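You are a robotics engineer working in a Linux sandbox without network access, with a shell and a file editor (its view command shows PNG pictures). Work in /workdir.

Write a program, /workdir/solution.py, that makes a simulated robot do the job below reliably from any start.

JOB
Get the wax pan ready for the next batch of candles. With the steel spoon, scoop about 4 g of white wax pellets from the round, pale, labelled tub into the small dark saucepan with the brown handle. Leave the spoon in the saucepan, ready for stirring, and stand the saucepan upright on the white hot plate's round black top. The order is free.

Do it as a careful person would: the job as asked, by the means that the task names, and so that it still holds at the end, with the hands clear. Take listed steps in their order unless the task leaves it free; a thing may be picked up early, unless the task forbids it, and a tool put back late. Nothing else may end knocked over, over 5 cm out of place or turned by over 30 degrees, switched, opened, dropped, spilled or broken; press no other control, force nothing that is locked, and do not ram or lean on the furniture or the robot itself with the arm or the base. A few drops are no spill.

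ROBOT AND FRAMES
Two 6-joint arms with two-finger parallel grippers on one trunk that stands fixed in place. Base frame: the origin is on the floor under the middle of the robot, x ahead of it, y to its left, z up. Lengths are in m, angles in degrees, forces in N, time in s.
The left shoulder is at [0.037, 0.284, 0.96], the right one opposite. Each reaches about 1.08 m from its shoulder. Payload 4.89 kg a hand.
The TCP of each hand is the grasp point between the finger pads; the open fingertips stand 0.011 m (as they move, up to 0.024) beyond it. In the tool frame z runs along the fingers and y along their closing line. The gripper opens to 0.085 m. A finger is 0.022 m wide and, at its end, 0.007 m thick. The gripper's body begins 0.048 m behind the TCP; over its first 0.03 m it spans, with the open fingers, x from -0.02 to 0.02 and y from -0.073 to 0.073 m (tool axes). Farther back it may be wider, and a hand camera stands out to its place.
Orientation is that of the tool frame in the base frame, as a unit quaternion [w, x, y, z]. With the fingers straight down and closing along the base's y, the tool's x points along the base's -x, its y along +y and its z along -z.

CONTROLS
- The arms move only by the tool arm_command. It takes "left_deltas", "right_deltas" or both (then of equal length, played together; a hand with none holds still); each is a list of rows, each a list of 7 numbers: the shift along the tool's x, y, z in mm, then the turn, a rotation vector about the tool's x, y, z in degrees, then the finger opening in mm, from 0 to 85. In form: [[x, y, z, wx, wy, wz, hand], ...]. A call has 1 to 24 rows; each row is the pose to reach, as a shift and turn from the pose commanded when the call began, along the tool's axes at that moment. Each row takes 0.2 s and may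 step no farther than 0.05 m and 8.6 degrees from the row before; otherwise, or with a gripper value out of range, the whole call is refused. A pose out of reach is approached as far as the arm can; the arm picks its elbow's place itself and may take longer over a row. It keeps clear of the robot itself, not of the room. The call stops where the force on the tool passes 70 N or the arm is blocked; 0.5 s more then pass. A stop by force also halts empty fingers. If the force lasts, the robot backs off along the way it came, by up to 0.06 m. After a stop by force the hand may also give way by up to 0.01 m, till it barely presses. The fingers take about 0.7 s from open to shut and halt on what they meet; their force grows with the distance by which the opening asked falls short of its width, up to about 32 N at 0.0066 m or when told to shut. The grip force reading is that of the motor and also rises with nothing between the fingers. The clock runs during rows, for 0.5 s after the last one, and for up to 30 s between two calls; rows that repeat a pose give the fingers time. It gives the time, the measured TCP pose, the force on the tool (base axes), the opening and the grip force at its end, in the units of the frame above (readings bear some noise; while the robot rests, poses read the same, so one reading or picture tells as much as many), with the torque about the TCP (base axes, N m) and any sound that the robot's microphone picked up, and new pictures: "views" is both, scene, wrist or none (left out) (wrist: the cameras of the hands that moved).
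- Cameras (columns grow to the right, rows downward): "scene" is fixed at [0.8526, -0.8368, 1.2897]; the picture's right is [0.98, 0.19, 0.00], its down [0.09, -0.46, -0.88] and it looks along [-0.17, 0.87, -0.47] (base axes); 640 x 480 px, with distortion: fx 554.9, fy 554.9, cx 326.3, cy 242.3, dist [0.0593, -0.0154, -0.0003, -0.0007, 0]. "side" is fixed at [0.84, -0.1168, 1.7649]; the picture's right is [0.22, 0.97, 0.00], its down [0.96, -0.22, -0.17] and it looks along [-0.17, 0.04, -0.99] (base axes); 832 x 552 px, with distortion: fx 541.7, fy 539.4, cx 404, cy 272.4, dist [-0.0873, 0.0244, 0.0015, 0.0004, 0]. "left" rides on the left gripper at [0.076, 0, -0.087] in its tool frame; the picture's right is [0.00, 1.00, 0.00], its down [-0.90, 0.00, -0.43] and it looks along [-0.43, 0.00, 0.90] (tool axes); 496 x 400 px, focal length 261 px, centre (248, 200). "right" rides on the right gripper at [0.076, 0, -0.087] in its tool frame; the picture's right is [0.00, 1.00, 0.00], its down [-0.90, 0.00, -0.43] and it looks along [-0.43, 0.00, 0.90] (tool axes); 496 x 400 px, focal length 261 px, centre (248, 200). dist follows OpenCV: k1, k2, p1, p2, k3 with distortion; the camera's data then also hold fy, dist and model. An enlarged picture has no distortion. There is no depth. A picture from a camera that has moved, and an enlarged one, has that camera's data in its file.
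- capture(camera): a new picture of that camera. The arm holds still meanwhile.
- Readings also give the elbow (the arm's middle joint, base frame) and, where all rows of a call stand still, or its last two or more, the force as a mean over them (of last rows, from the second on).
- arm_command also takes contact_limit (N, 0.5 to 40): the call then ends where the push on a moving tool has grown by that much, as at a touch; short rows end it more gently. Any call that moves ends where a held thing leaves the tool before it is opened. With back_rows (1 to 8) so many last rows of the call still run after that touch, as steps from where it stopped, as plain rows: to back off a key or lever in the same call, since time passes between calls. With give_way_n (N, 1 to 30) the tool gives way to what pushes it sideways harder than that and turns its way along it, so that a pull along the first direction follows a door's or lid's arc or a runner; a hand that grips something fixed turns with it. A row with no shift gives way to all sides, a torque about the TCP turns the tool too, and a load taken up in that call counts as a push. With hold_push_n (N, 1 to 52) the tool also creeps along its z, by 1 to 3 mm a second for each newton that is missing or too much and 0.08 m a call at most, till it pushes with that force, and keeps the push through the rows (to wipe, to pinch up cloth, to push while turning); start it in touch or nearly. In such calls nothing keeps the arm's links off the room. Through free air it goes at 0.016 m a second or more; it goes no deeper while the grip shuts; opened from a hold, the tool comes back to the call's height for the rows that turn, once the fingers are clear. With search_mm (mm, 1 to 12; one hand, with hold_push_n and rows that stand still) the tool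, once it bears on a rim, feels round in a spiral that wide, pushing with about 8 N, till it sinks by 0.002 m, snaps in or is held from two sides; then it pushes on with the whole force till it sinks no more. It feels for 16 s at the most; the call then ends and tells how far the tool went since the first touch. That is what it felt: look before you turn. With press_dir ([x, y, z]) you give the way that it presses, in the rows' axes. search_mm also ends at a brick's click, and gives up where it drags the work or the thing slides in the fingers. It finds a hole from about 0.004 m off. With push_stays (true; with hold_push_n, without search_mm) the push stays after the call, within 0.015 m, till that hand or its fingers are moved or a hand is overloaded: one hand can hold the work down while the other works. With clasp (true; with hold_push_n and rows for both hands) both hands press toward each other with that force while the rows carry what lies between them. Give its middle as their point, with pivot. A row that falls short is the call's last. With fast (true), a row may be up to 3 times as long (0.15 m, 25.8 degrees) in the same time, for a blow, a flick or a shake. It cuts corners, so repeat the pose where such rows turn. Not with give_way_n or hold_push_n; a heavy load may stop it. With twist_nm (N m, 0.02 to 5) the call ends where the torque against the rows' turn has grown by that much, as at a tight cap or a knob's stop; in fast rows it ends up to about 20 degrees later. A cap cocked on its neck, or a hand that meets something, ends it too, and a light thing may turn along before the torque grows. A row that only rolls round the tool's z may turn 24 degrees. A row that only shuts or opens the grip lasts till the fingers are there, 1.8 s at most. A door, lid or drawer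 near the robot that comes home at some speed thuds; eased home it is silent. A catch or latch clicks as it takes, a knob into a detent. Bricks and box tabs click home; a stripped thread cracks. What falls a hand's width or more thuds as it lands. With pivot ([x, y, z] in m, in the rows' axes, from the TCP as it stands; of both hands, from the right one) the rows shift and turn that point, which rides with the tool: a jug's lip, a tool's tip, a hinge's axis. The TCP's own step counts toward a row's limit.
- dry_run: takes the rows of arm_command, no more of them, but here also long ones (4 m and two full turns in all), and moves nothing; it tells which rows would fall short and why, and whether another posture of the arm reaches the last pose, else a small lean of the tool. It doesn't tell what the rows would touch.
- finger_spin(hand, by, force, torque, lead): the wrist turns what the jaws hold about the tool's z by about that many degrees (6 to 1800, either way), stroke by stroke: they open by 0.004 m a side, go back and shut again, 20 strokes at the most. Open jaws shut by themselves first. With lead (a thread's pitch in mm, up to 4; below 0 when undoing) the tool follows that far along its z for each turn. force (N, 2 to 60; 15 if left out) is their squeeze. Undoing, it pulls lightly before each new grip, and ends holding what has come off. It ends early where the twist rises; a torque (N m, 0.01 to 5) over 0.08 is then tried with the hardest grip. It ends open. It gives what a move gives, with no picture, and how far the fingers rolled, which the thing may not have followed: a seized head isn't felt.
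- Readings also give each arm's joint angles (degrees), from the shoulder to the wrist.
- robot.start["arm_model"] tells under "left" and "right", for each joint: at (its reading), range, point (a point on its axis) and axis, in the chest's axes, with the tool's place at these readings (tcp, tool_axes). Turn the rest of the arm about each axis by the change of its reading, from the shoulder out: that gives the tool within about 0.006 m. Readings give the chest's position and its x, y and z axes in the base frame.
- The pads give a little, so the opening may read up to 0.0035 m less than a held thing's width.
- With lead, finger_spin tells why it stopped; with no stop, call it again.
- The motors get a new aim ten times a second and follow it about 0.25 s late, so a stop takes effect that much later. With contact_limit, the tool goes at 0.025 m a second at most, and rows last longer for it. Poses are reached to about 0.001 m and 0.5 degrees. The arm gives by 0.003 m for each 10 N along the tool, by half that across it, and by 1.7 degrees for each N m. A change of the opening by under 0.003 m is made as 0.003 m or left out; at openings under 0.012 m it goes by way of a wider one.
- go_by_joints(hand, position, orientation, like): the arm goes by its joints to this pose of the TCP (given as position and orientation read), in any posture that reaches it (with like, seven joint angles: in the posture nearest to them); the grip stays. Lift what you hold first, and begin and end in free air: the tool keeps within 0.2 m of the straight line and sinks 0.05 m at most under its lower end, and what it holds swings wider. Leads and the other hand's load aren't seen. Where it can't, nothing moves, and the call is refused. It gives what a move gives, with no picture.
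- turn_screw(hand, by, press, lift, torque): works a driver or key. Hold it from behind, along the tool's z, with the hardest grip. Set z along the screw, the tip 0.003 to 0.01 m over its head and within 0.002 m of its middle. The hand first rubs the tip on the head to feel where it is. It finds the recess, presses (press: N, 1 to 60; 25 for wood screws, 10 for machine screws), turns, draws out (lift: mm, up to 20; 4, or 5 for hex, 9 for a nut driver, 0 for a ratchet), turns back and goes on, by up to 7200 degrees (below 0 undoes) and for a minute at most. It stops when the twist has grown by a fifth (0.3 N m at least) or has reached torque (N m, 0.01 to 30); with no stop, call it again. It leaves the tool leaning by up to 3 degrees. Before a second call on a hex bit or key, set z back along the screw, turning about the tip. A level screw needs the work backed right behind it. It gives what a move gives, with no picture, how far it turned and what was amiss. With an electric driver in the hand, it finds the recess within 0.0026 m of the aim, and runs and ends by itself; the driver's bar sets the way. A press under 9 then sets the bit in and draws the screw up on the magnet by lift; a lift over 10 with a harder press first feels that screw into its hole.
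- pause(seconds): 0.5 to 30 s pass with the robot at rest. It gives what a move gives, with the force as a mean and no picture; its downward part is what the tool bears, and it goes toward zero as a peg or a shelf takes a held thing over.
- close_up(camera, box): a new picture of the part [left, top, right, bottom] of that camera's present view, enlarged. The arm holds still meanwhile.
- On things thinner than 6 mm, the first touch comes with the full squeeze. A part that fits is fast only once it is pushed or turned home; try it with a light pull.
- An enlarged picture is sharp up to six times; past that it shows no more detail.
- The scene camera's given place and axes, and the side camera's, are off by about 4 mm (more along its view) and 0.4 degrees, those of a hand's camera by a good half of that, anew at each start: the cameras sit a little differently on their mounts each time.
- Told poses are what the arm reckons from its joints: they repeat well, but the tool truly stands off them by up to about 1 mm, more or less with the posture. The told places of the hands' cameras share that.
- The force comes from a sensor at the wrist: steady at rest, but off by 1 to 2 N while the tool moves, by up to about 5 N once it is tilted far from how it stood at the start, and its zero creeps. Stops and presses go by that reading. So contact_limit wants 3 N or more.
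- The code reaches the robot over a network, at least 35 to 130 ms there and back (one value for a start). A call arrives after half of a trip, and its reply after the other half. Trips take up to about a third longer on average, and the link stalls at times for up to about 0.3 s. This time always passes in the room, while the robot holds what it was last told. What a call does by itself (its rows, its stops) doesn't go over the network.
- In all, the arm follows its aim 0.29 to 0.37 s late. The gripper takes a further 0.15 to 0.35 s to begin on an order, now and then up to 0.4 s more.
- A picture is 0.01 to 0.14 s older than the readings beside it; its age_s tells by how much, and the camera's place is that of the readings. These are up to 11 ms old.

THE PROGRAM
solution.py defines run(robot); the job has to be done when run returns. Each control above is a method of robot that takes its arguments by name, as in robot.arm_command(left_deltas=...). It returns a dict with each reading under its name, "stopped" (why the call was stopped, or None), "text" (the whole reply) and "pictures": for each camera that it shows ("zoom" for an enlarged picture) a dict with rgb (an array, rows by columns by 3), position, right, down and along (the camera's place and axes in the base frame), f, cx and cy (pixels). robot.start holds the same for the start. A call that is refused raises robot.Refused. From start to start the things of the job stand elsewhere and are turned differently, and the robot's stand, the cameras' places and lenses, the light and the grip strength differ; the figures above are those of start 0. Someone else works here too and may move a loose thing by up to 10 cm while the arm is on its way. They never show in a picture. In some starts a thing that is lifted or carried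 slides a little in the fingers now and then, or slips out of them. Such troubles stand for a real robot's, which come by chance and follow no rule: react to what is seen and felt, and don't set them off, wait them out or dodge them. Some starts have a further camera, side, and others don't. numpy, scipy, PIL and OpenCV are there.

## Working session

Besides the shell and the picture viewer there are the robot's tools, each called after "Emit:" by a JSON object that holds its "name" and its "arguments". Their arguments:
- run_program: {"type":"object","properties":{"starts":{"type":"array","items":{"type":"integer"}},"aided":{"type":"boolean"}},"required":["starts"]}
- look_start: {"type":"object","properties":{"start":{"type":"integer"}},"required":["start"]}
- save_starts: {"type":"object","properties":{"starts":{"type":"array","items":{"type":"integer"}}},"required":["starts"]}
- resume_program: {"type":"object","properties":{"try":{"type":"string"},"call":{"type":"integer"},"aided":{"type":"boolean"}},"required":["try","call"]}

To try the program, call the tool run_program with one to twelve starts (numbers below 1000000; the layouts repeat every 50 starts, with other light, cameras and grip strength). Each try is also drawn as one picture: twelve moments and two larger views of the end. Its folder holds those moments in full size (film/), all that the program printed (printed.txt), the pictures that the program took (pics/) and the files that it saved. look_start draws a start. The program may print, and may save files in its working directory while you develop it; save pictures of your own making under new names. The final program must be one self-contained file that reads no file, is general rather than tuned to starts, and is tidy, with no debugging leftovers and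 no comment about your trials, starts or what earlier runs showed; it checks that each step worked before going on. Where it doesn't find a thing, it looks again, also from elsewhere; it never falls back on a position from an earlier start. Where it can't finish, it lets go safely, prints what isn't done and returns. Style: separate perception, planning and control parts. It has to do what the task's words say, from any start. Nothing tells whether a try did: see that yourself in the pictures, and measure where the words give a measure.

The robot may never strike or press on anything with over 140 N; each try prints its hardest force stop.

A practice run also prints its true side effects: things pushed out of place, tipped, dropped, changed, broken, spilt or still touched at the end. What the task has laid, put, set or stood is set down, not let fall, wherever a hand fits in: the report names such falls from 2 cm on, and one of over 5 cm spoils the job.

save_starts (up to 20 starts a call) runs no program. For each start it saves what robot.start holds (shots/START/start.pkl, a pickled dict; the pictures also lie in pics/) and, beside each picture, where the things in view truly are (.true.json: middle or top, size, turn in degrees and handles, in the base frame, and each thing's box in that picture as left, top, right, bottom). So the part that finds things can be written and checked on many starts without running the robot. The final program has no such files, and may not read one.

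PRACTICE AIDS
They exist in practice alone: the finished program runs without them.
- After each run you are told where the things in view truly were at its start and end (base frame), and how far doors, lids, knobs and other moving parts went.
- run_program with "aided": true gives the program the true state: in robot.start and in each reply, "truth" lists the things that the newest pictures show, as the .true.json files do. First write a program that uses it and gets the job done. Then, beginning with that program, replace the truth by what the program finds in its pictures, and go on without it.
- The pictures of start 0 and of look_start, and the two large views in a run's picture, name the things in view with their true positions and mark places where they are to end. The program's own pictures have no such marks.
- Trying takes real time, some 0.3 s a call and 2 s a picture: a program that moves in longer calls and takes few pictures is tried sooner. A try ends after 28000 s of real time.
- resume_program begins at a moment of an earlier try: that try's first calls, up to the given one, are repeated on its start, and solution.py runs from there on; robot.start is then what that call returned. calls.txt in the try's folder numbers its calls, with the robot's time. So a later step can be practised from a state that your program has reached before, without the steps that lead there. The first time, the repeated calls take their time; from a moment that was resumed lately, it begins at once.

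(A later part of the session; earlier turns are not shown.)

```bash
cd /workdir && cat src/e_planning.py
```

```text
SPOON_OPENING, PAN_OPENING, WIDE_OPEN = 0.026, 0.045, 0.085
OTHER = {'left': 'right', 'right': 'left'}

# Upright cylinders (x, y, radius, height) that cover each thing, in its own frame.
SOLIDS = {
    'tub': [(0, 0, 0.056, TUB_HEIGHT)],
    'pan': [(0, 0, 0.05, PAN_HEIGHT)] + [(x, 0, 0.014, 0.066) for x in np.arange(0.06, 0.17, 0.02)],
    'plate': [(0, 0, 0.105, PLATE_HEIGHT)],
    'spoon': [(0, 0, 0.024, 0.002)] + [(-x, 0, 0.011, 0.004) for x in np.arange(0.035, 0.15, 0.015)],
}

# Ways of the spoon's tip: distance past the vessel's middle, height over the table, pitch.
CARRYING_PITCH = 27
STROKE = [(-0.005, 0.04, 60), (0.005, 0.012, 58), (0.038, 0.013, 43), (0.041, 0.03, 33),
          (0.042, 0.05, CARRYING_PITCH), (0.03, 0.11, CARRYING_PITCH)]
POUR = [(0.015, 0.1, CARRYING_PITCH), (0.012, 0.064, 35), (0, 0.056, 60), (-0.008, 0.054, 90), (-0.02, 0.056, 115)]
LAY = [(0.02, 0.11, CARRYING_PITCH), (0.03, 0.07, 38), (0.033, 0.012, 38), (0.033, 0.007, 33)]


def solids_of(name, frames):
    """A thing's cylinders (x, y, radius, top) in the base frame, for one pose or several."""
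    shape = np.array(SOLIDS[name])
    tops = transform(frames, shape[:, [0, 1, 3]])
    radii = np.broadcast_to(shape[:, 2], tops.shape[:-1])
    return np.stack([tops[..., 0], tops[..., 1], radii, tops[..., 2]], -1).reshape(-1, 4)


def plan_gap(a, b):
    """The least distance between two sets of cylinders, seen from above."""
    return (length(a[:, None, :2] - b[:, :2]) - a[:, None, 2] - b[:, 2]).min()


def ball_gap(a, b):
    """The least distance between two sets of balls."""
    a, b = a[..., :, None, :], b[..., None, :, :]
    return (length(a[..., :3] - b[..., :3]) - a[..., 3] - b[..., 3]).min()


# Off the table the spoon can only be pinched by the edges of its neck, where it may twist. For the work,
# the left hand tilts it up that way and the right one takes the handle's flat faces from behind.
NECK_GRIPS = [pose((at, 0, 0.003), roll=roll) @ pose(pitch=-lean, roll=180) @ pose((0, 0, -0.016))
              for roll, lean, at in product((0, 7, -7, 13, -13), (0, 15, -15, 30, -30), (-0.045, -0.06))]
FIRM_GRIP = pose((-0.096, 0, -0.003), pitch=80.5) @ pose((0, 0, -0.0235), yaw=90)


def grounded(frame):
    """The tool's pose above or below this one in which the fingertips, opened for the spoon, meet the table."""
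    corners = np.array(list(product((-0.011, 0.011), (-0.02, 0.02), (0.023,))))
    return raised(frame, TABLE - transform(frame, corners)[:, 2].min())


def sliding_grip(lean, flipped):
    """The tool in the pan's frame, pinching the handle from above."""
    return pose(handle_point(0.1) + 0.004 * UP, pitch=lean) @ DOWN @ pose(yaw=180 * flipped)


CARRYING_GRIP = pose(handle_point(0.084), pitch=58) @ DOWN @ pose((0, 0, -0.002))


def tip_frames(vessel, yaws, way):
    """Poses of the spoon's tip along a way through a tub or pan."""
    return [pose(place(vessel) + out * heading(yaw) + height * UP, yaw, pitch)
            for (out, height, pitch), yaw in zip(way, np.broadcast_to(yaws, len(way)))]


def stroke_lift(grams, strokes):
    """How far above its deepest to run a stroke for this load; each earlier stroke has thinned the bed."""
    return max(0.0, np.interp(grams, (0.5, 4), (0.009, 0.001)) - 0.002 * strokes)


def shedding_pitch(share, steepest):
    """The pitch at which about this share of a load stays on the spoon, beyond the steepest it has borne."""
    return min(max(np.interp(share, (0.3, 0.6, 0.9), (80, 68, 46)), steepest + 8), POUR[-1][2])


def camera_poses(eye, target, slopes):
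    """Tool poses, all round the line of sight, that show the target at these slopes in the picture."""
    sight = unit(target - eye)
    for slope, roll in product(slopes, range(0, 360, 15)):
        aim = Rotation.align_vectors([sight], [unit(np.r_[slope, 1] @ CAMERA_AXES)])[0]
        frame = pose(eye)
        frame[:3, :3] = (Rotation.from_rotvec(sight * roll, degrees=True) * aim).as_matrix()
        yield frame @ inverse(CAMERA)


class Planner:
    """Chooses grips and paths that the arms reach and that keep clear of the things and of each other."""

    def __init__(self, start, things):
        self.reach = {side: Reach(start, side) for side in OTHER}
        self.things = things
        self.table = None
        self.spoon_hold = FIRM_GRIP

    # ---- Clearance ---------------------------------------------------------

    def solids(self, *skipped):
        return np.concatenate([np.array([[9.0, 9.0, 0, 0]])] + [
            solids_of(name, frame) for name, frame in self.things.items() if name not in skipped])

    def on_table(self, point):
        return cv2.pointPolygonTest(self.table, (float(point[0]), float(point[1])), True)

    def balls(self, side, path, opening):
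        hand = hand_balls(opening)
        radii = np.broadcast_to(hand[:, 3:], (len(path), len(hand), 1))
        placed = np.concatenate([transform(path, hand[:, :3]), radii], -1)
        return np.concatenate([placed, self.reach[side].solve(path)[1]], 1)

    def clearance(self, side, path, opening, *skipped, other=None):
        """The least distance of the arm from what it must not touch; nearness to its own limits counts too."""
        path, reach = np.asarray(path), self.reach[side]
        balls = self.balls(side, path, opening)
        limits = [reach.slack(reach.solve(path)[0]) / 500, 3 * ball_gap(balls[:, :-5], balls[:, -3:]) - 0.007]
        balls, solids = balls.reshape(-1, 4), self.solids(*skipped)
        aside = np.maximum(length(balls[:, None, :2] - solids[:, :2]) - solids[:, 2], 0)
        above = np.maximum(balls[:, None, 2] - solids[:, 3], 0)
        bulky = balls[balls[:, 3] > 0.014]
        gaps = [*limits, np.hypot(aside, above) - balls[:, 3:], bulky[:, 2] - bulky[:, 3] - TABLE]
        if other is not None:
            gaps.append(ball_gap(balls, self.balls(OTHER[side], other[None], PAN_OPENING)) - 0.02)
        return min(gap.min() for gap in gaps)

    def clear(self, *args, margin=0.008, **options):
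        return self.clearance(*args, **options) >= margin

    # ---- Moves through free air --------------------------------------------

    def transit(self, side, a, b, opening, other, level=False):
        """A clear path from a to b, over the things if need be; level keeps a held spoon from swaying."""
        reach = self.reach[side]
        join = (lambda p, q: through([p, q], 0.025, 6)) if level else reach.swing
        room = max(self.clearance(side, [a], opening, other=other), -0.015)
        room = min(room, max(self.clearance(side, [b], opening, other=other), 0)) - 0.004
        for margin, height, pull in product((0.02, 0.008), (0, 0.2, 0.27, 0.34), (0, 0.15, 0.3)):
            tops = [raised(end, max(0, TABLE + height - end[2, 3])) for end in (a, b)]
            inner = [shifted(top, pull * (reach.base - place(top)) * (1, 1, 0)) for top in tops]
            stops = [a, tops[0], *inner, tops[1], b]
            legs = [join(p, q)[1:] for p, q in zip(stops, stops[1:]) if not np.allclose(p, q)]
            path = np.concatenate([a[None], *legs])
            if self.clear(side, path, opening, other=other, margin=min(margin, room)):
                return path
        return None

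    def rest(self, side, now):
        """A pose out of the way on the arm's own side, with the wrist rolled as it is now."""
        reach = self.reach[side]
        spot = reach.base * (1, 1.4, 1) + (0.46, 0, 0.14)
        roll = np.clip(reach.solve(now[None])[0][0, 5], -140, 140)
        options = [pose(spot, yaw) @ DOWN for yaw in range(0, 360, 10)]
        return min(options, key=lambda frame: abs(reach.solve(frame[None])[0][0, 5] - roll))

    def survey_poses(self, side):
        """High poses from which a hand's camera sees the table, in pairs for its near and far part."""
        out = np.sign(self.reach[side].base[1])
        return [[pose((x + ahead, y * out, 1.26), pitch=pitch) @ DOWN @ inverse(CAMERA)
                 for ahead, pitch in ((0, 8), (0.065, -10))] for x, y in ((0.66, 0.19), (0.66, 0.38), (0.58, 0.04))]

    def viewpoint(self, side, target, near, other):
        """A pose that looks down on the target at a slant, with little wrist roll from the pose near."""
        reach, options = self.reach[side], []
        roll = reach.solve(near[None])[0][0, 5]
        for back in (0.18, 0.24, 0.3):
            eye = target + 0.28 * UP + back * unit((reach.base - target) * (1, 1, 0))
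            options += [(back + abs(reach.solve(frame[None])[0][0, 5] - roll) / 600, frame)
                        for frame in camera_poses(eye, target, [(0, -0.33)])]
        return first(frame for frame in cheapest(options)
                     if self.clear(side, [frame], WIDE_OPEN, other=other, margin=0.02))

    # ---- The spoon ---------------------------------------------------------

    def spoon_pick(self, side, spoon, grips=NECK_GRIPS):
        """The first of the grips with which a hand can come down on the spoon."""
        return first(grip for grip in grips if self.clear(
            side, through([raised(spoon @ grip, 0.09), grounded(spoon @ grip)], 0.02), SPOON_OPENING, 'spoon',
            margin=0.005))

    def offering(self, spoon):
        """The left hand's grip on the lying spoon, and the tilted pose in which the right one can take it."""
        for grip, pitch, turn in product(NECK_GRIPS[:6:2], (35, 50), (0, -20, 20)):
            offered = pose(place(spoon) + 0.015 * UP, yaw_of(spoon) + turn, pitch)
            taking = [offered @ FIRM_GRIP @ pose((0, 0, -back)) for back in (0, 0.08)]
            taking += [raised(frame, 0.1) for frame in taking]
            giving = [offered @ grip @ pose((0, 0, -back)) for back in (0, 0.06)]
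            if (self.spoon_pick('left', spoon, [grip]) is not None
                    and self.clear('left', giving, SPOON_OPENING, 'spoon')
                    and self.clear('right', taking, SPOON_OPENING, 'spoon')):
                return grip, offered
        return None

    def parking(self, spoon, grip):
        """The spoon's way, low where nothing is in it, to bare table from which the left hand can offer it."""
        others = self.solids('spoon')
        room = min(0.015, plan_gap(solids_of('spoon', spoon), others) - 0.002)
        errors = [pose((0, off, 0), roll=roll) for off, roll in product((-0.01, 0.01), (-SPOON_ROLL, SPOON_ROLL))]
        options = []
        for x, y, yaw in product(np.arange(0.56, self.things['plate'][0, 3] - 0.07, 0.02),
                                 np.arange(-0.3, 0.3, 0.03), (40, 65, 90, 115)):
            spot = pose((x, y, spoon[2, 3]), yaw, roll=roll_of(spoon))
            shape = solids_of('spoon', spot)
            inside = min(map(self.on_table, shape))
            if inside > 0.035 and plan_gap(shape, others) > 0.025:
                low = plan_gap(solids_of('spoon', through([spoon, spot], 0.02)), others) > room
                cost = apart(spot, spoon) / 2 + abs(yaw - 80) / 600 - 3 * min(inside, 0.1)
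                options += [(cost + 2 * height, (spot, height)) for height in ((0.012, 0.09) if low else (0.09,))]
        for spot, height in cheapest(options):
            way = [spoon, raised(spoon, height), raised(spot, height), spot]
            if (self.clear('right', through(way[1:], 0.02) @ grip, SPOON_OPENING, 'spoon', margin=0.005)
                    and all(self.offering(pose(place(spot), yaw_of(spot)) @ error) for error in errors)):
                return way
        return None

    def by_tip(self, frames, step=0.01, turn=5.0):
        """The tool's path that takes the held spoon's tip through the frames."""
        return through(frames, step, turn) @ inverse(SPOON_TIP) @ self.spoon_hold

    def over(self, vessel, yaw):
        """The tool's pose with the spoon above a vessel, whose rim its camera then sees."""
        return self.by_tip(tip_frames(vessel, yaw, [(0.015, 0.135, CARRYING_PITCH)]))[0]

    def scoop(self, yaw, lift=0.0):
        """The way down into the tub and the stroke through the pellets, lifted for a smaller load."""
        tub = self.things['tub']
        stroke = [(out, max(height, STROKE[1][1] + lift), pitch) for out, height, pitch in STROKE]
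        down = [STROKE[-1], (stroke[0][0], 0.09, stroke[0][2]), stroke[0]]
        return (self.by_tip(tip_frames(tub, yaw, down), 0.015, 8),
                self.by_tip(tip_frames(tub, yaw, stroke), 0.005, 3))

    def scoop_yaw(self, used, drift):
        """A direction through fresh pellets that doesn't push the tub farther the way it has drifted."""
        def cost(yaw):
            stale = sum(max(0, 1 - abs(yaw - old) / 70) for old in used)
            return stale + drift @ heading(yaw) / 0.03 + abs(yaw - 110) / 300

        return first(yaw for yaw in sorted(range(0, 151, 15), key=cost) if self.clear(
            'right', [self.over(self.things['tub'], yaw), *np.concatenate(self.scoop(yaw))], 0.01, 'tub'))

    def tipping(self, name, vessel, pitch=POUR[-1][2]):
        """The spoon's direction, and a path that tips it over a vessel and swivels so that the arm reaches."""
        full = np.array(POUR)
        pitches = np.r_[full[full[:, 2] < pitch, 2], pitch]
        way = np.stack([np.interp(pitches, full[:, 2], column) for column in full.T], -1)
        base = raised(vessel, SOLIDS[name][0][3] - PAN_HEIGHT)
        for yaw, swivel in product((90, 110, 70, 50), (0, 30, 60, 90)):
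            path = self.by_tip(tip_frames(base, yaw + swivel * ramp(pitches, 30, 90), way))
            if self.clear('right', [self.over(vessel, yaw), *path], 0.01, name, 'spoon'):
                return yaw, path
        return None

    def lay(self, pan, yaw):
        """The path that stands the spoon in the pan against its rim, and the hand's way back."""
        path = self.by_tip(tip_frames(pan, yaw, LAY), 0.008, 4)
        return path, through([path[-1], path[-1] @ pose((0, 0, -0.08))], 0.02)

    def lay_yaw(self, pan):
        """A direction that leaves the spoon's handle well away from the pan's."""
        yaws = [yaw for yaw in (75, 90, 60, 105, 45, 30, 120) if abs(wrap(yaw - yaw_of(pan))) < 100]
        return first(yaw for yaw in yaws if self.clear(
            'right', [self.over(pan, yaw), *np.concatenate(self.lay(pan, yaw))], SPOON_OPENING,
            'pan', 'spoon'))

    def inspection(self):
        """Where to hold the spoon over bare table, and three poses of the left hand that look into its bowl."""
        solids, tub = self.solids(), place(self.things['tub'])

        def cost(spot):
            behind = np.array([[spot[0], spot[1] - 0.06, 0.055, 0], [spot[0], spot[1] - 0.13, 0.03, 0]])
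            bare = min(plan_gap(behind, solids), *(self.on_table(disc) - disc[2] for disc in behind), 0.015)
            return length(spot - tub) - 6 * bare

        spots = [np.array([x, y, TABLE + 0.12]) for x, y in product(
            np.arange(0.54, 0.86, 0.02), np.arange(-0.3, 0.2, 0.02))]
        for spot in sorted(spots, key=cost):
            spoon = pose(spot, 90, CARRYING_PITCH)
            hand = spoon @ self.spoon_hold
            eyes = self.clear('right', [hand], 0.01, margin=0.012) and self.inspecting_poses(spot, hand)
            if eyes:
                return spoon, eyes
        return None

    def inspecting_poses(self, spot, other):
        reach = self.reach['left']
        middles = camera_poses(spot + (0, 0.085, 0.18), spot, [(0, -0.33), (0.3, -0.33), (-0.3, -0.33)])
        options = [(abs(reach.solve(middle[None])[0][0, 5]), [shifted(middle, (x, 0, 0)) for x in (-0.035, 0, 0.035)])
                   for middle in middles]
        return first(row for row in cheapest(options) if self.clear('left', row, WIDE_OPEN, other=other))

    # ---- The pan -----------------------------------------------------------

    def carry_yaw(self, pan):
        """The handle's direction on the hot plate, if the left hand can carry the pan there."""
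        return first(yaw for yaw in sorted(range(70, 250, 5), key=lambda yaw: abs(wrap(yaw - yaw_of(pan))))
                     if self.clear('left', through(self.carry(pan, yaw), 0.04) @ CARRYING_GRIP, PAN_OPENING,
                                   'pan', 'spoon'))

    def carry(self, pan, yaw):
        """The pan's poses: where it stands, lifted, above the hot plate and on it."""
        goal = pose(place(self.things['plate']) + PLATE_HEIGHT * UP, yaw)
        return [pan, raised(pan, goal[2, 3] + 0.025 - pan[2, 3]), raised(goal, 0.025), goal]

    def pan_fits(self, pan, filled, play=0.0):
        """Whether the remaining steps can be done with the pan here, or up to play off it."""
        for off in ((play, play, 0), (play, -play, 0), (0, 0, 0)):
            moved = shifted(pan, off)
            if not filled and (self.lay_yaw(moved) is None or self.tipping('pan', moved) is None):
                return False
            if self.carry_yaw(moved) is None:
                return False
        return True

    def pan_slide(self, sides, filled):
        """Hand, grip and the pan's path along the table to a place where the rest can be done."""
        pan, plate = self.things['pan'], place(self.things['plate'])
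        goals = [pose((x, y, TABLE), yaw) for x, y, yaw in product(
            np.arange(0.56, plate[0] - 0.14, 0.02), np.arange(-0.12, 0.3, 0.02), (95, 110, 125))]
        goals.sort(key=lambda goal: apart(goal, pan) + abs(yaw_of(goal) - 110) / 400)
        others = self.solids('pan', *['spoon'] * filled)
        for play, goal in product((0.02, 0.01, 0.004), goals):
            if (self.on_table(place(goal)) > 0.06 + play and plan_gap(solids_of('pan', goal), others) > 0.03 + play
                    and self.pan_fits(goal, filled, play)):
                slide = self.slide_to(goal, sides, filled)
                if slide:
                    return slide
        return None

    def slide_to(self, goal, sides, filled):
        pan = self.things['pan']
        others = self.solids('pan', *['spoon'] * filled)
        room = min(0.025, plan_gap(solids_of('pan', pan), others) - 0.002)
        edge = min(0.065, self.on_table(place(pan)) - 0.002)
        short = wrap(yaw_of(goal) - yaw_of(pan))
        turntables = [place(pan), place(goal)] + [
            place(pan) + far * heading(way) for far in (0.05, 0.1, 0.16) for way in range(0, 360, 45)]
        for spot, turn in product(turntables, (short, short - np.copysign(360, short))):
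            turning = [pose(spot, yaw_of(pan) + share * turn) for share in np.linspace(0, 1, 4)]
            path = through([pan, *turning, goal], 0.01, 5)
            if self.on_table(spot) < edge or plan_gap(solids_of('pan', path), others) < room:
                continue
            for lean, side, flipped in product((0, 20, -20), sides, (False, True)):
                grip = sliding_grip(lean, flipped)
                hand = [raised(pan @ grip, 0.08), *(path @ grip), raised(goal @ grip, 0.08)]
                if self.clear(side, hand, PAN_OPENING, 'pan', 'spoon'):
                    return side, grip, path
        return None


def first(options):
    return next(iter(options), None)


def cheapest(options):
    """The second parts of (cost, option) pairs, by rising cost."""
    return [option for _, option in sorted(options, key=lambda pair: pair[0])]
```

```bash
cd /workdir && cat src/f_control.py src/g_job.py
```

```text
# =============================================================================
# Control
# =============================================================================

class Stuck(Exception):
    """The job can't go on."""


class Setback(Exception):
    """A thing (its name is given first) isn't where it was thought to be: moved, missed or dropped."""


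class Arm:
    """One arm: follows paths of tool poses and takes pictures with its camera."""

    def __init__(self, robot, side):
        self.robot, self.side = robot, side
        self.picture = robot.start['pictures'][side]
        self.holding = None
        self.read(robot.start)
        self.opening = min(self.gap, WIDE_OPEN)

    def read(self, reply):
        self.pose = pose(reply[self.side + '_position'])
        self.pose[:3, :3] = Rotation.from_quat(np.roll(reply[self.side + '_orientation'], -1)).as_matrix()
        self.gap = reply[self.side + '_opening']

    def send(self, frames, **options):
        """One call that takes the tool through the frames. Returns why it was stopped, if it was."""
        rows = [np.r_[1000 * place(inverse(self.pose) @ frame), turn_between(self.pose, frame),
                      1000 * self.opening].tolist() for frame in frames]
        reply = self.robot.arm_command(**{self.side + '_deltas': rows}, **options)
        self.read(reply)
        if self.holding and (self.gap < 0.004 or 'left the tool' in str(reply['stopped'])):
            lost, self.holding = self.holding, None
            raise Setback(lost, 'slipped out of the fingers')
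        return reply['stopped']

    def follow(self, path, **options):
        """Run a path. Returns False if a touch ended it, which contact_limit has to allow."""
        path = list(path)
        if len(path) > 1 and self.is_at(path[0]):
            path.pop(0)
        while path:
            path = list(through([self.pose] + path, 0.049, 8.5)[1:])
            frames, path = path[:24], path[24:]
            stopped = self.send(frames, **options)
            if stopped and 'contact_limit' in options:
                return False
            if stopped or not self.is_at(frames[-1], 0.012, 4):
                raise Stuck(f'the {self.side} arm was held up ({stopped or "it fell short"})')
        return True

    def is_at(self, frame, distance=0.002, angle=1.0):
        return apart(self.pose, frame) < distance and length(turn_between(self.pose, frame)) < angle

    def straight(self, goal, step=0.03, turn=8.0, **options):
        return self.follow(through([self.pose, goal], step, turn), **options)

    def feel(self, goal, force=4.0):
        """Go slowly toward the goal. Returns whether a touch ended the move."""
        return not self.straight(goal, 0.003, contact_limit=force)

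    def grip(self, opening):
        self.opening, self.holding = opening, None
        self.send([self.pose] * 2)

    def look(self):
        return View(self.robot.capture(camera=self.side)['pictures'][self.side])

    def close_up(self, point, width):
        """An enlarged picture that is this wide at the point."""
        x, y, depth = CAMERA_AXES @ transform(inverse(self.pose @ CAMERA), point[None])[0]
        size = np.array(self.picture['rgb'].shape[1::-1])
        half = size / size[0] * min(self.picture['f'] * width / depth, size[0]) / 2
        middle = np.array([x, y]) * self.picture['f'] / depth + (self.picture['cx'], self.picture['cy'])
        middle = np.clip(middle, half, size - half)
        box = np.r_[middle - half, middle + half].astype(int).tolist()
        return View(self.robot.close_up(camera=self.side, box=box)['pictures']['zoom'])


# =============================================================================
# The job
# =============================================================================

GRAMS = 4.0
SPOON_PINCH = np.array([[-0.1, 0, 0]])


def needed(plan, what):
    if plan is None:
        raise Stuck('found no way to ' + what)
    return plan


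class Job:
    """The steps of the job. Each keeps its progress here, so that work can go on after a setback."""

    def __init__(self, robot):
        self.robot = robot
        self.things = {}
        self.plan = Planner(robot.start, self.things)
        self.arms = {side: Arm(robot, side) for side in OTHER}
        self.left, self.right = self.arms['left'], self.arms['right']
        self.tub_home = None
        self.strokes = []
        self.station = self.empty_bowl = self.camera_bias = None
        self.load = self.poured = self.steepest = 0.0
        self.dosed = self.spoon_laid = self.pan_placed = False

    def work(self):
        self.survey()
        if not self.spoon_laid:
            if not self.right.holding:
                self.plan.spoon_hold = FIRM_GRIP
                self.stage_pan(play=0.012)
                self.take_spoon()
            self.dose()
            self.lay_spoon()
        self.carry_pan()

    def undone(self):
        steps = {f'{GRAMS:g} g of pellets in the pan (it has about {self.poured:.1f} g)': self.dosed,
                 'the spoon in the pan': self.spoon_laid, 'the pan on the hot plate': self.pan_placed}
        return [step for step, done in steps.items() if not done]

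    # ---- Moving and looking ------------------------------------------------

    def go(self, arm, goal):
        other = self.arms[OTHER[arm.side]].pose
        path = self.plan.transit(arm.side, arm.pose, goal, arm.opening, other, level=bool(arm.holding))
        arm.follow(needed(path, f'move the {arm.side} arm'))

    def stand_back(self, arm):
        """Take an arm out of the other one's way."""
        goal = self.plan.rest(arm.side, arm.pose, level=bool(arm.holding))
        if apart(arm.pose, goal) > 0.02:
            self.go(arm, goal)

    def survey(self):
        """Find the things on the table, looking from further places while one is missing."""
        names = [name for name in OUTLINES if name != 'spoon' or not (self.right.holding or self.spoon_laid)]
        for turn in range(3):
            views = []
            for arm in self.arms.values():
                if not arm.holding:
                    self.stand_back(self.arms[OTHER[arm.side]])
                    for frame in self.plan.survey_poses(arm.side)[turn]:
                        self.go(arm, frame)
                        views.append(arm.look())
            if self.plan.table is None:
                self.plan.table = table_outline(views)
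            if turn > 0:
                views += [View(self.robot.capture(camera=camera)['pictures'][camera], on_hand=False)
                          for camera in self.robot.start['pictures'] if camera not in OTHER]
            found = {name: find(name, views) for name in names}
            self.things.update({name: frame for name, frame in found.items() if frame is not None})
            names = [name for name in names if name not in self.things]
            if not names:
                return
        raise Stuck('found no ' + ' and no '.join(names))

    def sight(self, arm, name):
        """Check with a hand's camera that a thing is still there, and take its exact place."""
        seen = track(name, arm.look(), self.things[name])
        if seen is None:
            raise Setback(name, 'is no longer in its place')
        self.things[name] = seen
        return seen

    def pinch(self, arm, name, least, most):
        """Shut the fingers and check that what they hold is as wide as it should be."""
        opening = arm.opening
        arm.grip(0)
        if not least < arm.gap < most:
            arm.grip(opening)
            raise Setback(name, 'was not between the fingers')
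        arm.holding = name

    # ---- Taking the spoon --------------------------------------------------

    def take_spoon(self):
        """Take the spoon by its handle; where the hand has no room for that, lay it elsewhere first."""
        self.stand_back(self.left)
        if not self.pick_spoon():
            self.put_spoon_down()
            if not self.pick_spoon():
                raise Stuck('there is no room to take the spoon by its handle')
        self.regrip()
        self.empty_bowl, self.load = None, 0.0

    def pick_spoon(self):
        """Pick the spoon off the table. Returns whether the grip leaves its neck free."""
        arm, grips = self.right, PICKING_GRIPS + SHIFTING_GRIPS
        arm.opening = SPOON_OPENING
        spoon = self.things['spoon']
        self.go(arm, raised(spoon @ needed(self.plan.spoon_pick(spoon, grips), 'reach the spoon'), 0.08))
        spoon = self.sight(arm, 'spoon')
        grip = needed(self.plan.spoon_pick(spoon, grips), 'reach the spoon')
        arm.straight(raised(spoon @ grip, 0.08))
        if not self.touch_table(spoon @ grip):
            raise Setback('spoon', 'could not be reached')
        self.pinch(arm, 'spoon', 0.006, 0.018)
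        self.plan.spoon_hold = inverse(self.things.pop('spoon')) @ arm.pose
        arm.straight(raised(arm.pose, 0.09), 0.012)
        return any(grip is other for other in PICKING_GRIPS)

    def regrip(self):
        """The left hand holds the spoon while the right one takes a firm grip on it."""
        left, right = self.left, self.right
        spot = needed(self.plan.regripping_spot(right.pose @ inverse(self.plan.spoon_hold)), 'regrip the spoon')
        self.go(right, raised(spot, 0.06) @ self.plan.spoon_hold)
        right.straight(spot @ self.plan.spoon_hold, 0.02)
        left.opening = SPOON_OPENING
        ready = raised(spot, 0.03) @ HELPING_GRIP @ pose((0, 0, -0.05))
        self.go(left, ready)
        left.straight(spot @ HELPING_GRIP, 0.012)
        self.pinch(left, 'spoon', 0.006, 0.02)
        right.grip(SPOON_OPENING)
        right.straight(spot @ FIRM_GRIP, 0.005, 4)
        self.pinch(right, 'spoon', 0.006, 0.018)
        self.plan.spoon_hold = FIRM_GRIP
        left.grip(SPOON_OPENING)
        left.straight(ready, 0.02)
        self.stand_back(left)
        right.straight(raised(right.pose, 0.08), 0.02)

    def touch_table(self, goal):
        """Bring the right fingertips to just above the table. Returns False if they met something else."""
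        arm, goal = self.right, grounded(goal)
        arm.straight(raised(goal, 0.014), 0.02)
        arm.feel(raised(goal, -0.006), 3.5)
        height = arm.pose[2, 3] - goal[2, 3]
        arm.straight(raised(goal, height + 0.001))
        return height < 0.004

    def put_spoon_down(self):
        arm = self.right
        spot = needed(self.plan.parking_spot(arm.pose @ inverse(self.plan.spoon_hold)), 'lay the spoon down')
        goal = spot @ self.plan.spoon_hold
        self.go(arm, raised(goal, 0.09))
        self.touch_table(goal)
        arm.grip(SPOON_OPENING)
        self.things['spoon'] = spot
        arm.straight(raised(goal, 0.08), 0.02)

    # ---- Dosing ------------------------------------------------------------

    def dose(self):
        """Scoop, measure the heap, shed what is too much over the tub, pour, and top up what is missing."""
        if self.empty_bowl is None:
            self.weigh()
        for attempt in range(24):
            wanted, leeway = GRAMS - self.poured, min(0.3 + 0.03 * attempt, 0.6)
            self.dosed = self.dosed or wanted - self.load < leeway and self.load < 0.25
            if self.dosed:
                return
            if self.load > wanted + leeway:
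                self.shed(wanted / self.load)
            elif self.load >= 0.25:
                self.pour()
            else:
                self.scoop(wanted)
        raise Stuck('the right amount of pellets would not stay on the spoon')

    def weigh(self):
        """Show the spoon to the left camera: measure its load and how it lies in the fingers."""
        if self.empty_bowl is None:
            self.station = needed(self.plan.inspection(), 'look at the spoon')
        spoon, eyes = self.station
        self.go(self.right, spoon @ self.plan.spoon_hold)
        views = []
        for eye in eyes:
            self.go(self.left, eye)
            views.append(self.left.close_up(place(spoon @ pose((-0.012, 0, 0))), 0.12))
        self.stand_back(self.left)
        expected = self.right.pose @ inverse(self.plan.spoon_hold)
        bowl = Bowl(views, expected)
        if bowl.agreement < 0.3:
            self.put_spoon_down()
            raise Setback('spoon', 'lay badly in the fingers')
        if self.empty_bowl is None:
            offset = transform(bowl.frame, SPOON_PINCH)[0] - transform(expected, SPOON_PINCH)[0]
            self.empty_bowl, self.camera_bias = bowl, np.clip(offset, -0.004, 0.004)
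        self.plan.spoon_hold = inverse(shifted(bowl.frame, -self.camera_bias)) @ self.right.pose
        self.load = bowl.grams(self.empty_bowl)

    def hover(self, name, yaw):
        """Hold the spoon over the tub or the pan and see exactly where that is."""
        self.go(self.right, self.plan.over(self.things[name], yaw))
        return self.sight(self.right, name)

    def scoop(self, wanted):
        if self.tub_home is None:
            self.tub_home = place(self.things['tub'])
        yaw = needed(self.plan.scoop_yaw(self.strokes, place(self.things['tub']) - self.tub_home), 'scoop')
        self.hover('tub', yaw)
        for path in self.plan.scoop(yaw, stroke_lift(wanted, len(self.strokes))):
            self.right.follow(path)
        self.strokes.append(yaw)
        self.steepest = 0.0
        self.weigh()

    def tip_spoon(self, name, *pitch):
        before = self.things[name]
        yaw, path = needed(self.plan.tipping(name, before, *pitch), 'tip the spoon over the ' + name)
        path = shifted(path, place(self.hover(name, yaw)) - place(before))
        self.right.follow(path)
        return path[::-1]

    def shed(self, share):
        self.steepest = shedding_pitch(share, self.steepest)
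        self.right.follow(self.tip_spoon('tub', self.steepest))
        self.weigh()

    def pour(self):
        self.stage_pan()
        way_back = self.tip_spoon('pan')
        self.poured, self.load = self.poured + self.load, 0.0
        self.right.follow(way_back)
        self.weigh()
        self.poured -= self.load

    def lay_spoon(self):
        arm = self.right
        self.stage_pan()
        yaw = needed(self.plan.lay_yaw(self.things['pan']), 'lay the spoon in the pan')
        path, way_back = self.plan.lay(self.hover('pan', yaw), yaw)
        arm.follow(path)
        arm.grip(SPOON_OPENING)
        arm.follow(way_back)
        self.spoon_laid = True
        arm.look()

    # ---- The pan -----------------------------------------------------------

    def stage_pan(self, play=0.0):
        """Slide and turn the pan on the table, if the arms can't do the rest where it stands."""
        if self.plan.pan_fits(self.things['pan'], self.spoon_laid, play):
            return
        free = [side for side, arm in self.arms.items() if not arm.holding]
        side, grip, path = needed(self.plan.pan_slide(free, self.spoon_laid), 'bring the pan within reach')
        arm = self.arms[side]
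        self.stand_back(self.arms[OTHER[side]])
        arm.opening = PAN_OPENING
        self.go(arm, raised(path[0] @ grip, 0.08))
        seen = turned_to_handle(arm.look(), path[0])
        if seen is None or abs(wrap(yaw_of(seen) - yaw_of(path[0]))) > 6:
            raise Setback('pan', 'is no longer in its place')
        self.take_handle(arm, path[0] @ grip)
        arm.follow(path @ grip)
        self.things['pan'] = path[-1]
        self.leave_handle(arm)
        self.stand_back(arm)

    def take_handle(self, arm, goal):
        arm.straight(raised(goal, 0.04), 0.02)
        if arm.feel(goal, 5):
            raise Setback('pan', 'could not be reached')
        self.pinch(arm, 'pan', 0.012, 0.024)

    def leave_handle(self, arm):
        arm.grip(PAN_OPENING)
        arm.straight(raised(arm.pose, 0.08), 0.02)

    def carry_pan(self):
        """The left hand carries the pan by its handle while the right camera watches the hot plate."""
        arm = self.left
        self.stage_pan()
        yaw = needed(self.plan.carry_yaw(self.things['pan']), 'carry the pan')
        above, goal = self.plan.carry(self.things['pan'], yaw)[2:]
        self.stand_back(arm)
        watch = self.plan.viewpoint('right', place(goal), self.right.pose, above @ CARRYING_GRIP)
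        self.go(self.right, needed(watch, 'see the hot plate'))
        arm.opening = PAN_OPENING
        self.go(arm, raised(self.things['pan'] @ CARRYING_GRIP, 0.05))
        self.take_handle(arm, self.sight(arm, 'pan') @ CARRYING_GRIP)
        self.sight(self.right, 'plate')
        pan, lifted, above, goal = self.plan.carry(self.things['pan'], yaw)
        hold = inverse(pan) @ arm.pose
        for frame in (raised(pan, 0.012), lifted, above):
            arm.straight(frame @ hold, 0.012, 3)
            arm.look()
        self.right.look()
        arm.straight(raised(goal, 0.012) @ hold, 0.008)
        arm.feel(raised(goal, -0.008) @ hold, 4)
        self.leave_handle(arm)
        self.right.look()
        self.pan_placed = True

    # ---- Trouble -----------------------------------------------------------

    def recover(self, name):
        """Forget a thing's place and lift the hands clear, ready for a new survey."""
        self.things.pop(name, None)
        for arm in self.arms.values():
            if arm.holding == name:
                arm.grip(PAN_OPENING)
            if arm.pose[2, 3] < TABLE + 0.13:
                arm.straight(raised(arm.pose, TABLE + 0.14 - arm.pose[2, 3]), 0.02)

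    def let_go(self):
        """Set down what the hands hold and take them clear."""
        if self.right.holding == 'spoon':
            self.put_spoon_down()
        self.recover(None)


def run(robot):
    job = Job(robot)
    try:
        for _ in range(10):
            try:
                job.work()
                break
            except Setback as setback:
                print('The {} {}; looking again.'.format(*setback.args))
                job.recover(setback.args[0])
    except (Stuck, robot.Refused) as trouble:
        print(f'Stopping: {trouble}.')
    try:
        job.let_go()
    except (Stuck, Setback, robot.Refused) as trouble:
        print(f'Could not take the hands clear: {trouble}.')
    if job.undone():
        print('Not done: ' + '; '.join(job.undone()) + '.')
    else:
        print(f'Done, with about {job.poured + job.load:.1f} g of pellets.')
```

```bash
cd /workdir && cat src/c_perception.py src/d_reach.py
```

```text
# =============================================================================
# Perception
# =============================================================================

MAP_STEP = 0.002
MAP = np.stack(np.meshgrid(np.arange(0.42, 1.16, MAP_STEP), np.arange(-0.6, 0.66, MAP_STEP), TABLE,
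                           indexing='ij'), -1)[:, :, 0]


def ramp(value, zero, one):
    return np.clip((value - zero) / (one - zero), 0, 1)


def blur(image, sigma):
    return cv2.GaussianBlur(image, (0, 0), sigma)


class View:
    """A picture with its camera, and the colour cues that tell the things from the wooden top."""

    def __init__(self, picture, on_hand=True):
        self.eye = np.array(picture['position'], float)
        self.axes = np.array([picture['right'], picture['down'], picture['along']], float)
        self.focal = np.array([picture['f'], picture.get('fy', picture['f'])])
        self.centre = np.array([picture['cx'], picture['cy']]) - 0.5
        self.lens = picture.get('dist')
        self.on_hand = on_hand
        rgb = np.float32(picture['rgb']) + 8
        red, green, blue = np.moveaxis(np.log(blur(rgb, 0.7)), -1, 0)
        self.warmth = red - blue
        self.grey = ramp(self.warmth, 0.34, 0.12)
        self.brown = ramp(red - green - 0.6 * (green - blue), 0.08, 0.22)
        self.wood = (1 - self.grey) * (1 - self.brown)
        brightness = rgb.mean(-1)
        on_wood = brightness[self.wood > 0.8]
        self.light = brightness / np.float32(np.median(on_wood) if on_wood.size > 5000 else 160)

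    def project(self, points):
        """Pixels of points in the base frame, and whether the picture shows them."""
        x, y, depth = np.moveaxis((points - self.eye) @ self.axes.T, -1, 0)
        x, y = x / np.maximum(depth, 0.01), y / np.maximum(depth, 0.01)
        square = x * x + y * y
        shown = (depth > 0.01) & (square < 2) & ((y < FINGER_LINE) | (not self.on_hand))
        if self.lens is not None:
            k1, k2, p1, p2, k3 = self.lens
            gain = 1 + square * (k1 + square * (k2 + square * k3))
            x, y = (x * gain + 2 * p1 * x * y + p2 * (square + 2 * x * x),
                    y * gain + p1 * (square + 2 * y * y) + 2 * p2 * x * y)
        pixels = self.centre + self.focal * np.stack([x, y], -1)
        inside = (pixels > 1) & (pixels < np.array(self.light.shape[::-1]) - 2)
        return pixels, shown & inside.all(-1)

    def pixel_size(self, point):
        return abs((point - self.eye) @ self.axes[2]) / self.focal[0]

    def sample(self, image, points, hidden=0.0):
        """An image's values at a 2-d array of points."""
        pixels, shown = self.project(points)
        values = read_pixels(image, pixels)
        values[~shown] = hidden
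        return values


def read_pixels(image, pixels):
    return cv2.remap(image, np.float32(pixels), None, cv2.INTER_LINEAR, borderMode=cv2.BORDER_REPLICATE)


# ---- Rough search over the whole table -------------------------------------

def ring_mean(view, image, height, inner, outer, hidden=0.0):
    """For each place of the map, an image's mean over a ring around it at this height."""
    span = np.arange(-round(outer / MAP_STEP), round(outer / MAP_STEP) + 1) * MAP_STEP
    radius = np.hypot(span[:, None], span)
    ring = np.float32((radius >= inner) & (radius <= outer))
    return cv2.filter2D(view.sample(image, MAP + height * UP, hidden), -1, ring / ring.sum())


def roughness(view):
    shade = np.log(view.light)
    scale = max(1.0, 0.003 / view.pixel_size(view.eye + view.axes[2] * (view.eye[2] - TABLE)))
    return blur(np.abs(blur(shade, 0.4 * scale) - blur(shade, 1.5 * scale)), scale)


def stands_free(view):
    return ramp(ring_mean(view, view.wood, MELT_HEIGHT, 0.072, 0.082, hidden=0.5), 0, 0.5)


def plate_likeness(view):
    black = ring_mean(view, view.grey * ramp(view.light, 0.65, 0.45), PLATE_HEIGHT, 0, 0.05)
    white = ring_mean(view, view.grey * ramp(view.light, 0.7, 1.0), PLATE_HEIGHT - 0.006, 0.06, 0.066)
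    return black * white, None


def tub_likeness(view):
    grains = view.grey * ramp(roughness(view), 0.015, 0.04) * ramp(blur(view.light, 2), 0.45, 0.65)
    bed = ring_mean(view, grains, BED_HEIGHT, 0, 0.036)
    mouth = ring_mean(view, view.grey * ramp(view.light, 0.35, 0.55), TUB_HEIGHT, 0, 0.052)
    return bed * ramp(mouth, 0.7, 1) * stands_free(view), None


def turned_means(cues, patches, step):
    """Best product, over all yaws, of each cue's mean on its patch (a polygon), and that yaw."""
    best, best_yaw = np.zeros(MAP.shape[:2]), np.zeros(MAP.shape[:2])
    for yaw in range(0, 360, step):
        score = 1.0
        for cue, patch in zip(cues, patches):
            kernel = np.zeros((161, 161), np.float32)
            corners = transform(pose(yaw=yaw), patch)[:, 1::-1] / MAP_STEP + 80
            cv2.fillPoly(kernel, [np.int32(np.round(corners))], 1)
            score = score * cv2.filter2D(cue, -1, kernel / kernel.sum())
        best_yaw[score > best] = yaw
        best = np.maximum(best, score)
    return best, best_yaw


def strip(x0, x1, y0, y1):
    return np.array([(x0, y0, 0), (x1, y0, 0), (x1, y1, 0), (x0, y1, 0)])


def pan_likeness(view):
    melt = ring_mean(view, view.grey * ramp(view.light, 0.7, 1.0), MELT_HEIGHT, 0, 0.03)
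    wall = ring_mean(view, ramp(view.light, 0.85, 0.6), MELT_HEIGHT, 0.042, 0.056)
    level = MAP + handle_point(0.11)[2] * UP
    brown, other = view.sample(view.brown, level, 0.5), 1 - view.sample(view.brown, level)
    patches = [strip(0.075, 0.145, *across) for across in ((-0.005, 0.005), (0.016, 0.024), (-0.024, -0.016))]
    handle, yaws = turned_means([brown, other, other], patches, 6)
    return ramp(melt, 0.3, 0.8) * ramp(wall, 0, 0.2) * ramp(handle, 0.15, 0.65) * stands_free(view), yaws


def spoon_likeness(view):
    level = MAP + place(SPOON_LIE)
    steel, wood = view.sample(view.grey, level), view.sample(view.wood, level, hidden=0.5)
    patches = [spoon_outline(-0.025) * 0.9, strip(-0.125, -0.025, -0.003, 0.003),
               strip(-0.12, -0.03, 0.012, 0.018), strip(-0.12, -0.03, -0.018, -0.012)]
    return turned_means([steel, steel, wood, wood], patches, 3)


LIKENESS = {'tub': tub_likeness, 'pan': pan_likeness, 'plate': plate_likeness, 'spoon': spoon_likeness}


def candidates(name, view):
    """The few likeliest poses of a thing in a view, best first."""
    score, yaws = LIKENESS[name](view)
    score = blur(score, 1)
    for _ in range(3):
        peak = np.unravel_index(score.argmax(), score.shape)
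        if score[peak] < 0.4:
            return
        spot = pose(MAP[peak], 0 if yaws is None else yaws[peak])
        yield score[peak], spot @ SPOON_LIE if name == 'spoon' else spot
        score[length(MAP - MAP[peak]) < 0.02] = 0


def table_outline(views):
    """A convex outline of the part of the table top that the views show."""
    wood = np.max([view.sample(view.wood, MAP) for view in views], 0) > 0.7
    patches, _ = ndimage.label(ndimage.binary_opening(wood, iterations=3))
    largest = np.bincount(patches[patches > 0], minlength=1).argmax()
    return cv2.convexHull(np.float32(MAP[patches == largest][:, :2]))


# ---- Exact fit of an outline to the edges in pictures ----------------------

FREEDOM = dict.fromkeys(OUTLINES, (18, 18, 5, 0, 0, 0)) | {'spoon': (12, 12, 4, 4, 0, 15)}
LEAST_AGREEMENT = {'tub': 0.3, 'pan': 0.45, 'plate': 0.45, 'spoon': 0.45}


def nudged(frame, change):
    """The frame after a small shift (mm) and yaw, pitch and roll about its own place."""
    level = pose(place(frame), yaw_of(frame))
    return level @ pose(change[:3] / 1000, *change[3:]) @ inverse(level) @ frame


def edge_profiles(view, image, points, reach):
    """Edge strength across an outline at each of its points, out to reach (pixels) either way."""
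    pixels, shown = view.project(points)
    along = unit(np.roll(pixels, -1, 0) - np.roll(pixels, 1, 0))
    across = along[:, ::-1] * (-1, 1)
    offsets = np.arange(-np.ceil(reach), np.ceil(reach) + 0.1, 0.5)
    lines = pixels[:, None] + offsets[:, None] * across[:, None]
    profile = np.mean([read_pixels(image, lines + k * along[:, None]) for k in (-1.5, 0, 1.5)], 0)
    return across, offsets, 2 * length(np.gradient(profile, axis=1)) * shown[:, None]


def edge_image(view):
    return blur(np.dstack([np.log(view.light), 1.5 * view.warmth]), 0.7)


def edge_agreement(view, points, shifts):
    """How well an outline, after each shift, lies on edges of its own direction: 0 by chance, 1 at best."""
    sigma = max(0.6, 0.0007 / view.pixel_size(points.mean(0)))
    dy, dx = np.gradient(blur(edge_image(view), sigma) * np.float32(sigma), axis=(0, 1))
    flow = np.dstack([dot(dx, dx) - dot(dy, dy), 2 * dot(dx, dy)])
    flow /= (dot(dx, dx) + dot(dy, dy) + 0.04 ** 2)[..., None]
    pixels, shown = view.project(points)
    tx, ty = unit(np.roll(pixels, -1, 0) - np.roll(pixels, 1, 0)).T
    wanted = np.stack([ty * ty - tx * tx, -2 * tx * ty], -1)
    return dot(view.sample(flow, points + shifts[:, None]), wanted).sum(1) / max(shown.sum(), 0.55 * len(shown))


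def best_shift(views, points, reach):
    """The shift, up to reach (mm, per axis), with which an outline agrees best with the views."""
    shifts = np.array(list(product(*[np.linspace(-r, r, 2 * int(r / 1.5) + 1) / 1000 for r in reach])))
    return shifts[sum(edge_agreement(view, points, shifts) for view in views).argmax()]


def nearest_edges(view, image, points, tolerance):
    """For each outline point: the way across it, how far the nearest clear edge is, and if there is one."""
    across, offsets, strength = edge_profiles(view, image, points, 2.5 * tolerance)
    before, here, after = strength[:, :-2], strength[:, 1:-1], strength[:, 2:]
    peaks = (here >= before) & (here > after) & (here > 0.03)
    merit = peaks * np.sqrt(here) * np.exp(-0.5 * (offsets[1:-1] / (1.5 * tolerance)) ** 2)
    pick = np.arange(len(points)), merit.argmax(1)
    curve = np.minimum(before[pick] - 2 * here[pick] + after[pick], -1e-6)
    between = np.clip(0.25 * (before[pick] - after[pick]) / curve, -0.25, 0.25)
    return across, offsets[1:-1][pick[1]] + between, merit[pick] > 0


def fit_outline(views, outline, guess, freedom):
    """Fit a pose to the views' edges. Returns it and how well its outline agrees with them.

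    freedom tells how far the guess may be off: x, y, z (mm), yaw, pitch, roll.
    """
    freedom = np.array(freedom, float)
    frame = shifted(guess, best_shift(views, transform(guess, outline), freedom[:3]))
    images = [edge_image(view) for view in views]
    total = np.zeros(6)
    for tolerance_mm in (2.5, 2, 1.5, 1.2, 1, 0.7, 0.5, 0.4, 0.4):
        points = transform(frame, outline)
        moved = [transform(nudged(frame, 0.01 * step), outline) for step in np.diag(freedom)]
        normal, pull = np.eye(6), -total
        for view, image in zip(views, images):
            tolerance = max(1.2, tolerance_mm / 1000 / view.pixel_size(points.mean(0)))
            across, miss, found = nearest_edges(view, image, points, tolerance)
            pixels = view.project(points)[0]
            slope = np.stack([dot(view.project(m)[0] - pixels, across) for m in moved], -1) / 0.01 / tolerance
            weight = found / (1 + (miss / tolerance) ** 2) ** 2
            normal = normal + slope.T @ (slope * weight[:, None])
            pull = pull + slope.T @ (weight * miss / tolerance)
        step = np.linalg.solve(normal, pull)
        frame, total = nudged(frame, step * freedom), total + step
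    return frame, np.mean([edge_agreement(view, transform(frame, outline), np.zeros((1, 3))) for view in views])


def turned_to_handle(view, pan):
    """The pan's pose with x along its brown handle, or None where that doesn't show."""
    yaws = np.arange(0, 360.0)
    spokes = np.array([handle_point(radius) for radius in np.linspace(0.075, 0.145, 15)])
    points = place(pan) + heading(yaws)[:, None] * spokes[:, :1] + spokes[:, 2:] * UP
    brown = ndimage.uniform_filter1d(view.sample(view.brown, points).mean(1), 7, mode='wrap')
    if brown.max() < 0.2:
        return None
    near = (np.abs(wrap(yaws - brown.argmax())) < 12) * np.maximum(brown - brown.max() / 3, 0)
    return pose(place(pan), bearing(near @ heading(yaws)))


def fit_standing(name, view, guess):
    """The exact pose of a thing that stands about at the guess, and its agreement; (None, 0) if it doesn't."""
    frame, agreement = fit_outline([view], OUTLINES[name], pose(place(guess), yaw_of(guess)), FREEDOM[name])
    if agreement < LEAST_AGREEMENT[name]:
        return None, 0.0
    roll = SPOON_ROLL * np.clip(round(roll_of(frame) / SPOON_ROLL), -1, 1)
    return pose((*frame[:2, 3], guess[2, 3]), yaw_of(frame), roll=roll), agreement


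def track(name, view, guess):
    return fit_standing(name, view, guess)[0]


def find(name, views):
    """The pose of a thing that stands on the table, from the view that shows it best; else None."""
    best, best_merit = None, 0.0
    for view in views:
        for likeness, guess in candidates(name, view):
            frame, agreement = fit_standing(name, view, guess)
            if name == 'pan' and frame is not None:
                frame = turned_to_handle(view, frame)
            if frame is not None and likeness * agreement > best_merit:
                best, best_merit = frame, likeness * agreement
    return best


# ---- The load on the spoon -------------------------------------------------

HEAP_STEP = 0.0004
HEAP = np.stack(np.meshgrid(np.arange(-0.027, 0.032, HEAP_STEP), np.arange(-0.026, 0.026, HEAP_STEP), 0,
                            indexing='ij'), -1)[:, :, 0]
OUTWARD = length(HEAP[..., :2] / (BOWL_LENGTH / 2, BOWL_WIDTH / 2))  # 1 on the bowl's rim
HEAP[..., 2] = -BOWL_DEPTH * np.maximum(1 - OUTWARD ** 2, 0)
GRAMS_PER_ML = 0.5


class Bowl:
    """The held spoon's bowl, seen closely from several sides."""

    def __init__(self, views, guess):
        self.views = views
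        self.frame, self.agreement = fit_outline(views, spoon_outline(-0.07), guess, (9, 9, 12, 5, 8, 8))
        self.frames = [fit_outline([view], spoon_outline(-0.04), self.frame, (1.5, 1.5, 0, 0, 0, 0))[0]
                       for view in views]
        self.shades = [blur(np.log(view.light), 0.8) for view in views]

    def sample(self, images, depth):
        """Each view's image on the surface that lies this high above the bowl."""
        surface = HEAP + np.multiply.outer(depth, UP)
        return np.array([view.sample(image, transform(frame, surface))
                         for view, frame, image in zip(self.views, self.frames, images)])

    def depth_map(self):
        """For each place of the bowl, the height above it at which the views match best."""
        depths = np.arange(0, 0.024, 0.0005)
        details = [shade - blur(shade, 5) for shade in self.shades]
        layers = [self.sample(details, depth) for depth in depths]
        costs = [blur(layer.var(0), 3) / (blur(np.mean(layer ** 2, 0), 3) + 1e-5) for layer in layers]
        return ndimage.median_filter(depths[np.argmin(costs, 0)], 7)

    def pellets(self, empty, depth):
        """Where the bowl looks white and unlike the empty one."""
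        now, before = self.sample(self.shades, depth), empty.sample(empty.shades, depth)
        change = np.maximum(now - ndimage.maximum_filter(before, (1, 5, 5)),
                            ndimage.minimum_filter(before, (1, 5, 5)) - now)
        white = self.sample([view.grey for view in self.views], depth)
        return blur(np.mean(white * ramp(change, 0.05, 0.2), 0), 3) > 0.4

    def grams(self, empty):
        depth = self.depth_map()
        solid = self.pellets(empty, depth) * ramp(OUTWARD, 1.25, 1)
        return GRAMS_PER_ML * 1e6 * HEAP_STEP ** 2 * np.sum(depth * solid)


# =============================================================================
# Planning
# =============================================================================

class Reach:
    """Closed-form inverse kinematics of one arm, in the elbow-up posture it starts in."""

    def __init__(self, start, side):
        model = start['arm_model'][side]
        live = [i for i, axis in enumerate(model['axis']) if length(axis) > 0.5]
        point, axis = np.array(model['point'])[live], unit(np.array(model['axis'])[live])
        self.limits = np.array(model['range'])[live]
        self.limits[4, 0] = 10
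        self.base = point[0] + start['chest position']
        self.mirror = np.sign(axis[0, 2])
        self.upper, self.fore, self.wrist = (
            length(np.cross(point[i + 1] - point[i], axis[j])) for i, j in ((1, 1), (2, 1), (4, 5)))
        self.offset = abs(dot(point[4] - point[0], axis[1]))
        self.hand = dot(model['tcp'] - point[4], np.array(model['tool_axes'][2]))

    def wrist_axes(self, path):
        """The wrist's centre, the arm plane's outward and sideways directions, and the wrist link's."""
        along = path[:, :3, 2]
        centre = place(path) - self.hand * along
        span = centre - self.base
        swing = np.degrees(np.arcsin(np.clip(self.offset / length(span[:, :2]), 0, 1)))
        plane = bearing(span.T) - self.mirror * swing
        side = heading(plane + 90)
        return centre, heading(plane), side, unit(np.cross(along, side))

    def solve(self, path):
        """Joint angles for each tool pose, and balls (x, y, z, radius) that cover forearm and wrist."""
        centre, out, side, link = self.wrist_axes(path)
        along, across = path[:, :3, 2], path[:, :3, 0]
        knuckle = centre - self.wrist * link
        ahead, up = dot(knuckle - self.base, out), knuckle[:, 2] - self.base[2]
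        bend = np.arccos(np.clip(
            (ahead ** 2 + up ** 2 - self.upper ** 2 - self.fore ** 2) / (2 * self.upper * self.fore), -1, 1))
        lift = np.arctan2(ahead, up) - np.arctan2(self.fore * np.sin(bend), self.upper + self.fore * np.cos(bend))
        angles = np.degrees(np.stack([
            self.mirror * np.arctan2(out[:, 1], out[:, 0]), lift, bend,
            lift + bend + np.arctan2(link[:, 2], dot(link, out)),
            np.arccos(np.clip(dot(along, side), -1, 1)),
            np.unwrap(np.arctan2(dot(np.cross(across, link), along), -dot(link, across)))], -1))
        elbow = self.base + self.upper * (np.sin(lift)[:, None] * out + np.cos(lift)[:, None] * UP)
        end = knuckle - self.mirror * self.offset * side
        centres = np.stack([centre, knuckle, end, 0.75 * end + 0.25 * elbow, (end + elbow) / 2], 1)
        radii = np.broadcast_to([[0.06], [0.06], [0.06], [0.045], [0.045]], (len(path), 5, 1))
        return angles, np.concatenate([centres, radii], -1)

    def slack(self, angles):
        """Degrees left to the nearest joint limit; a nearly straight elbow counts as one."""
        low = self.limits[:, 0] + [0, 0, 14, 0, 0, 0]
        return min((angles - low).min(), (self.limits[:, 1] - angles).min())

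    def swing(self, a, b):
        """A straight path from a to b on which the wrist rolls within its range."""
        rolls = [self.solve(end[None])[0][0, 5] for end in (a, b)]
        lean = np.degrees(np.arccos(np.clip(a[:3, 2] @ b[:3, 2], -1, 1)))
        count = int(max(apart(a, b) / 0.045, np.hypot(lean, rolls[1] - rolls[0]) / 7)) + 1
        share = np.linspace(0, 1, count + 1)[:, None]
        path = np.tile(np.eye(4), (count + 1, 1, 1))
        path[:, :3, 2] = along = unit(a[:3, 2] + share * (b[:3, 2] - a[:3, 2]))
        path[:, :3, 3] = place(a) + share * (place(b) - place(a))
        roll = Rotation.from_rotvec(along * (rolls[0] + share * (rolls[1] - rolls[0])), degrees=True)
        path[:, :3, 0] = roll.apply(-self.wrist_axes(path)[3])
        path[:, :3, 1] = np.cross(along, path[:, :3, 0])
        return through(path, 0.048, 8.4)
```

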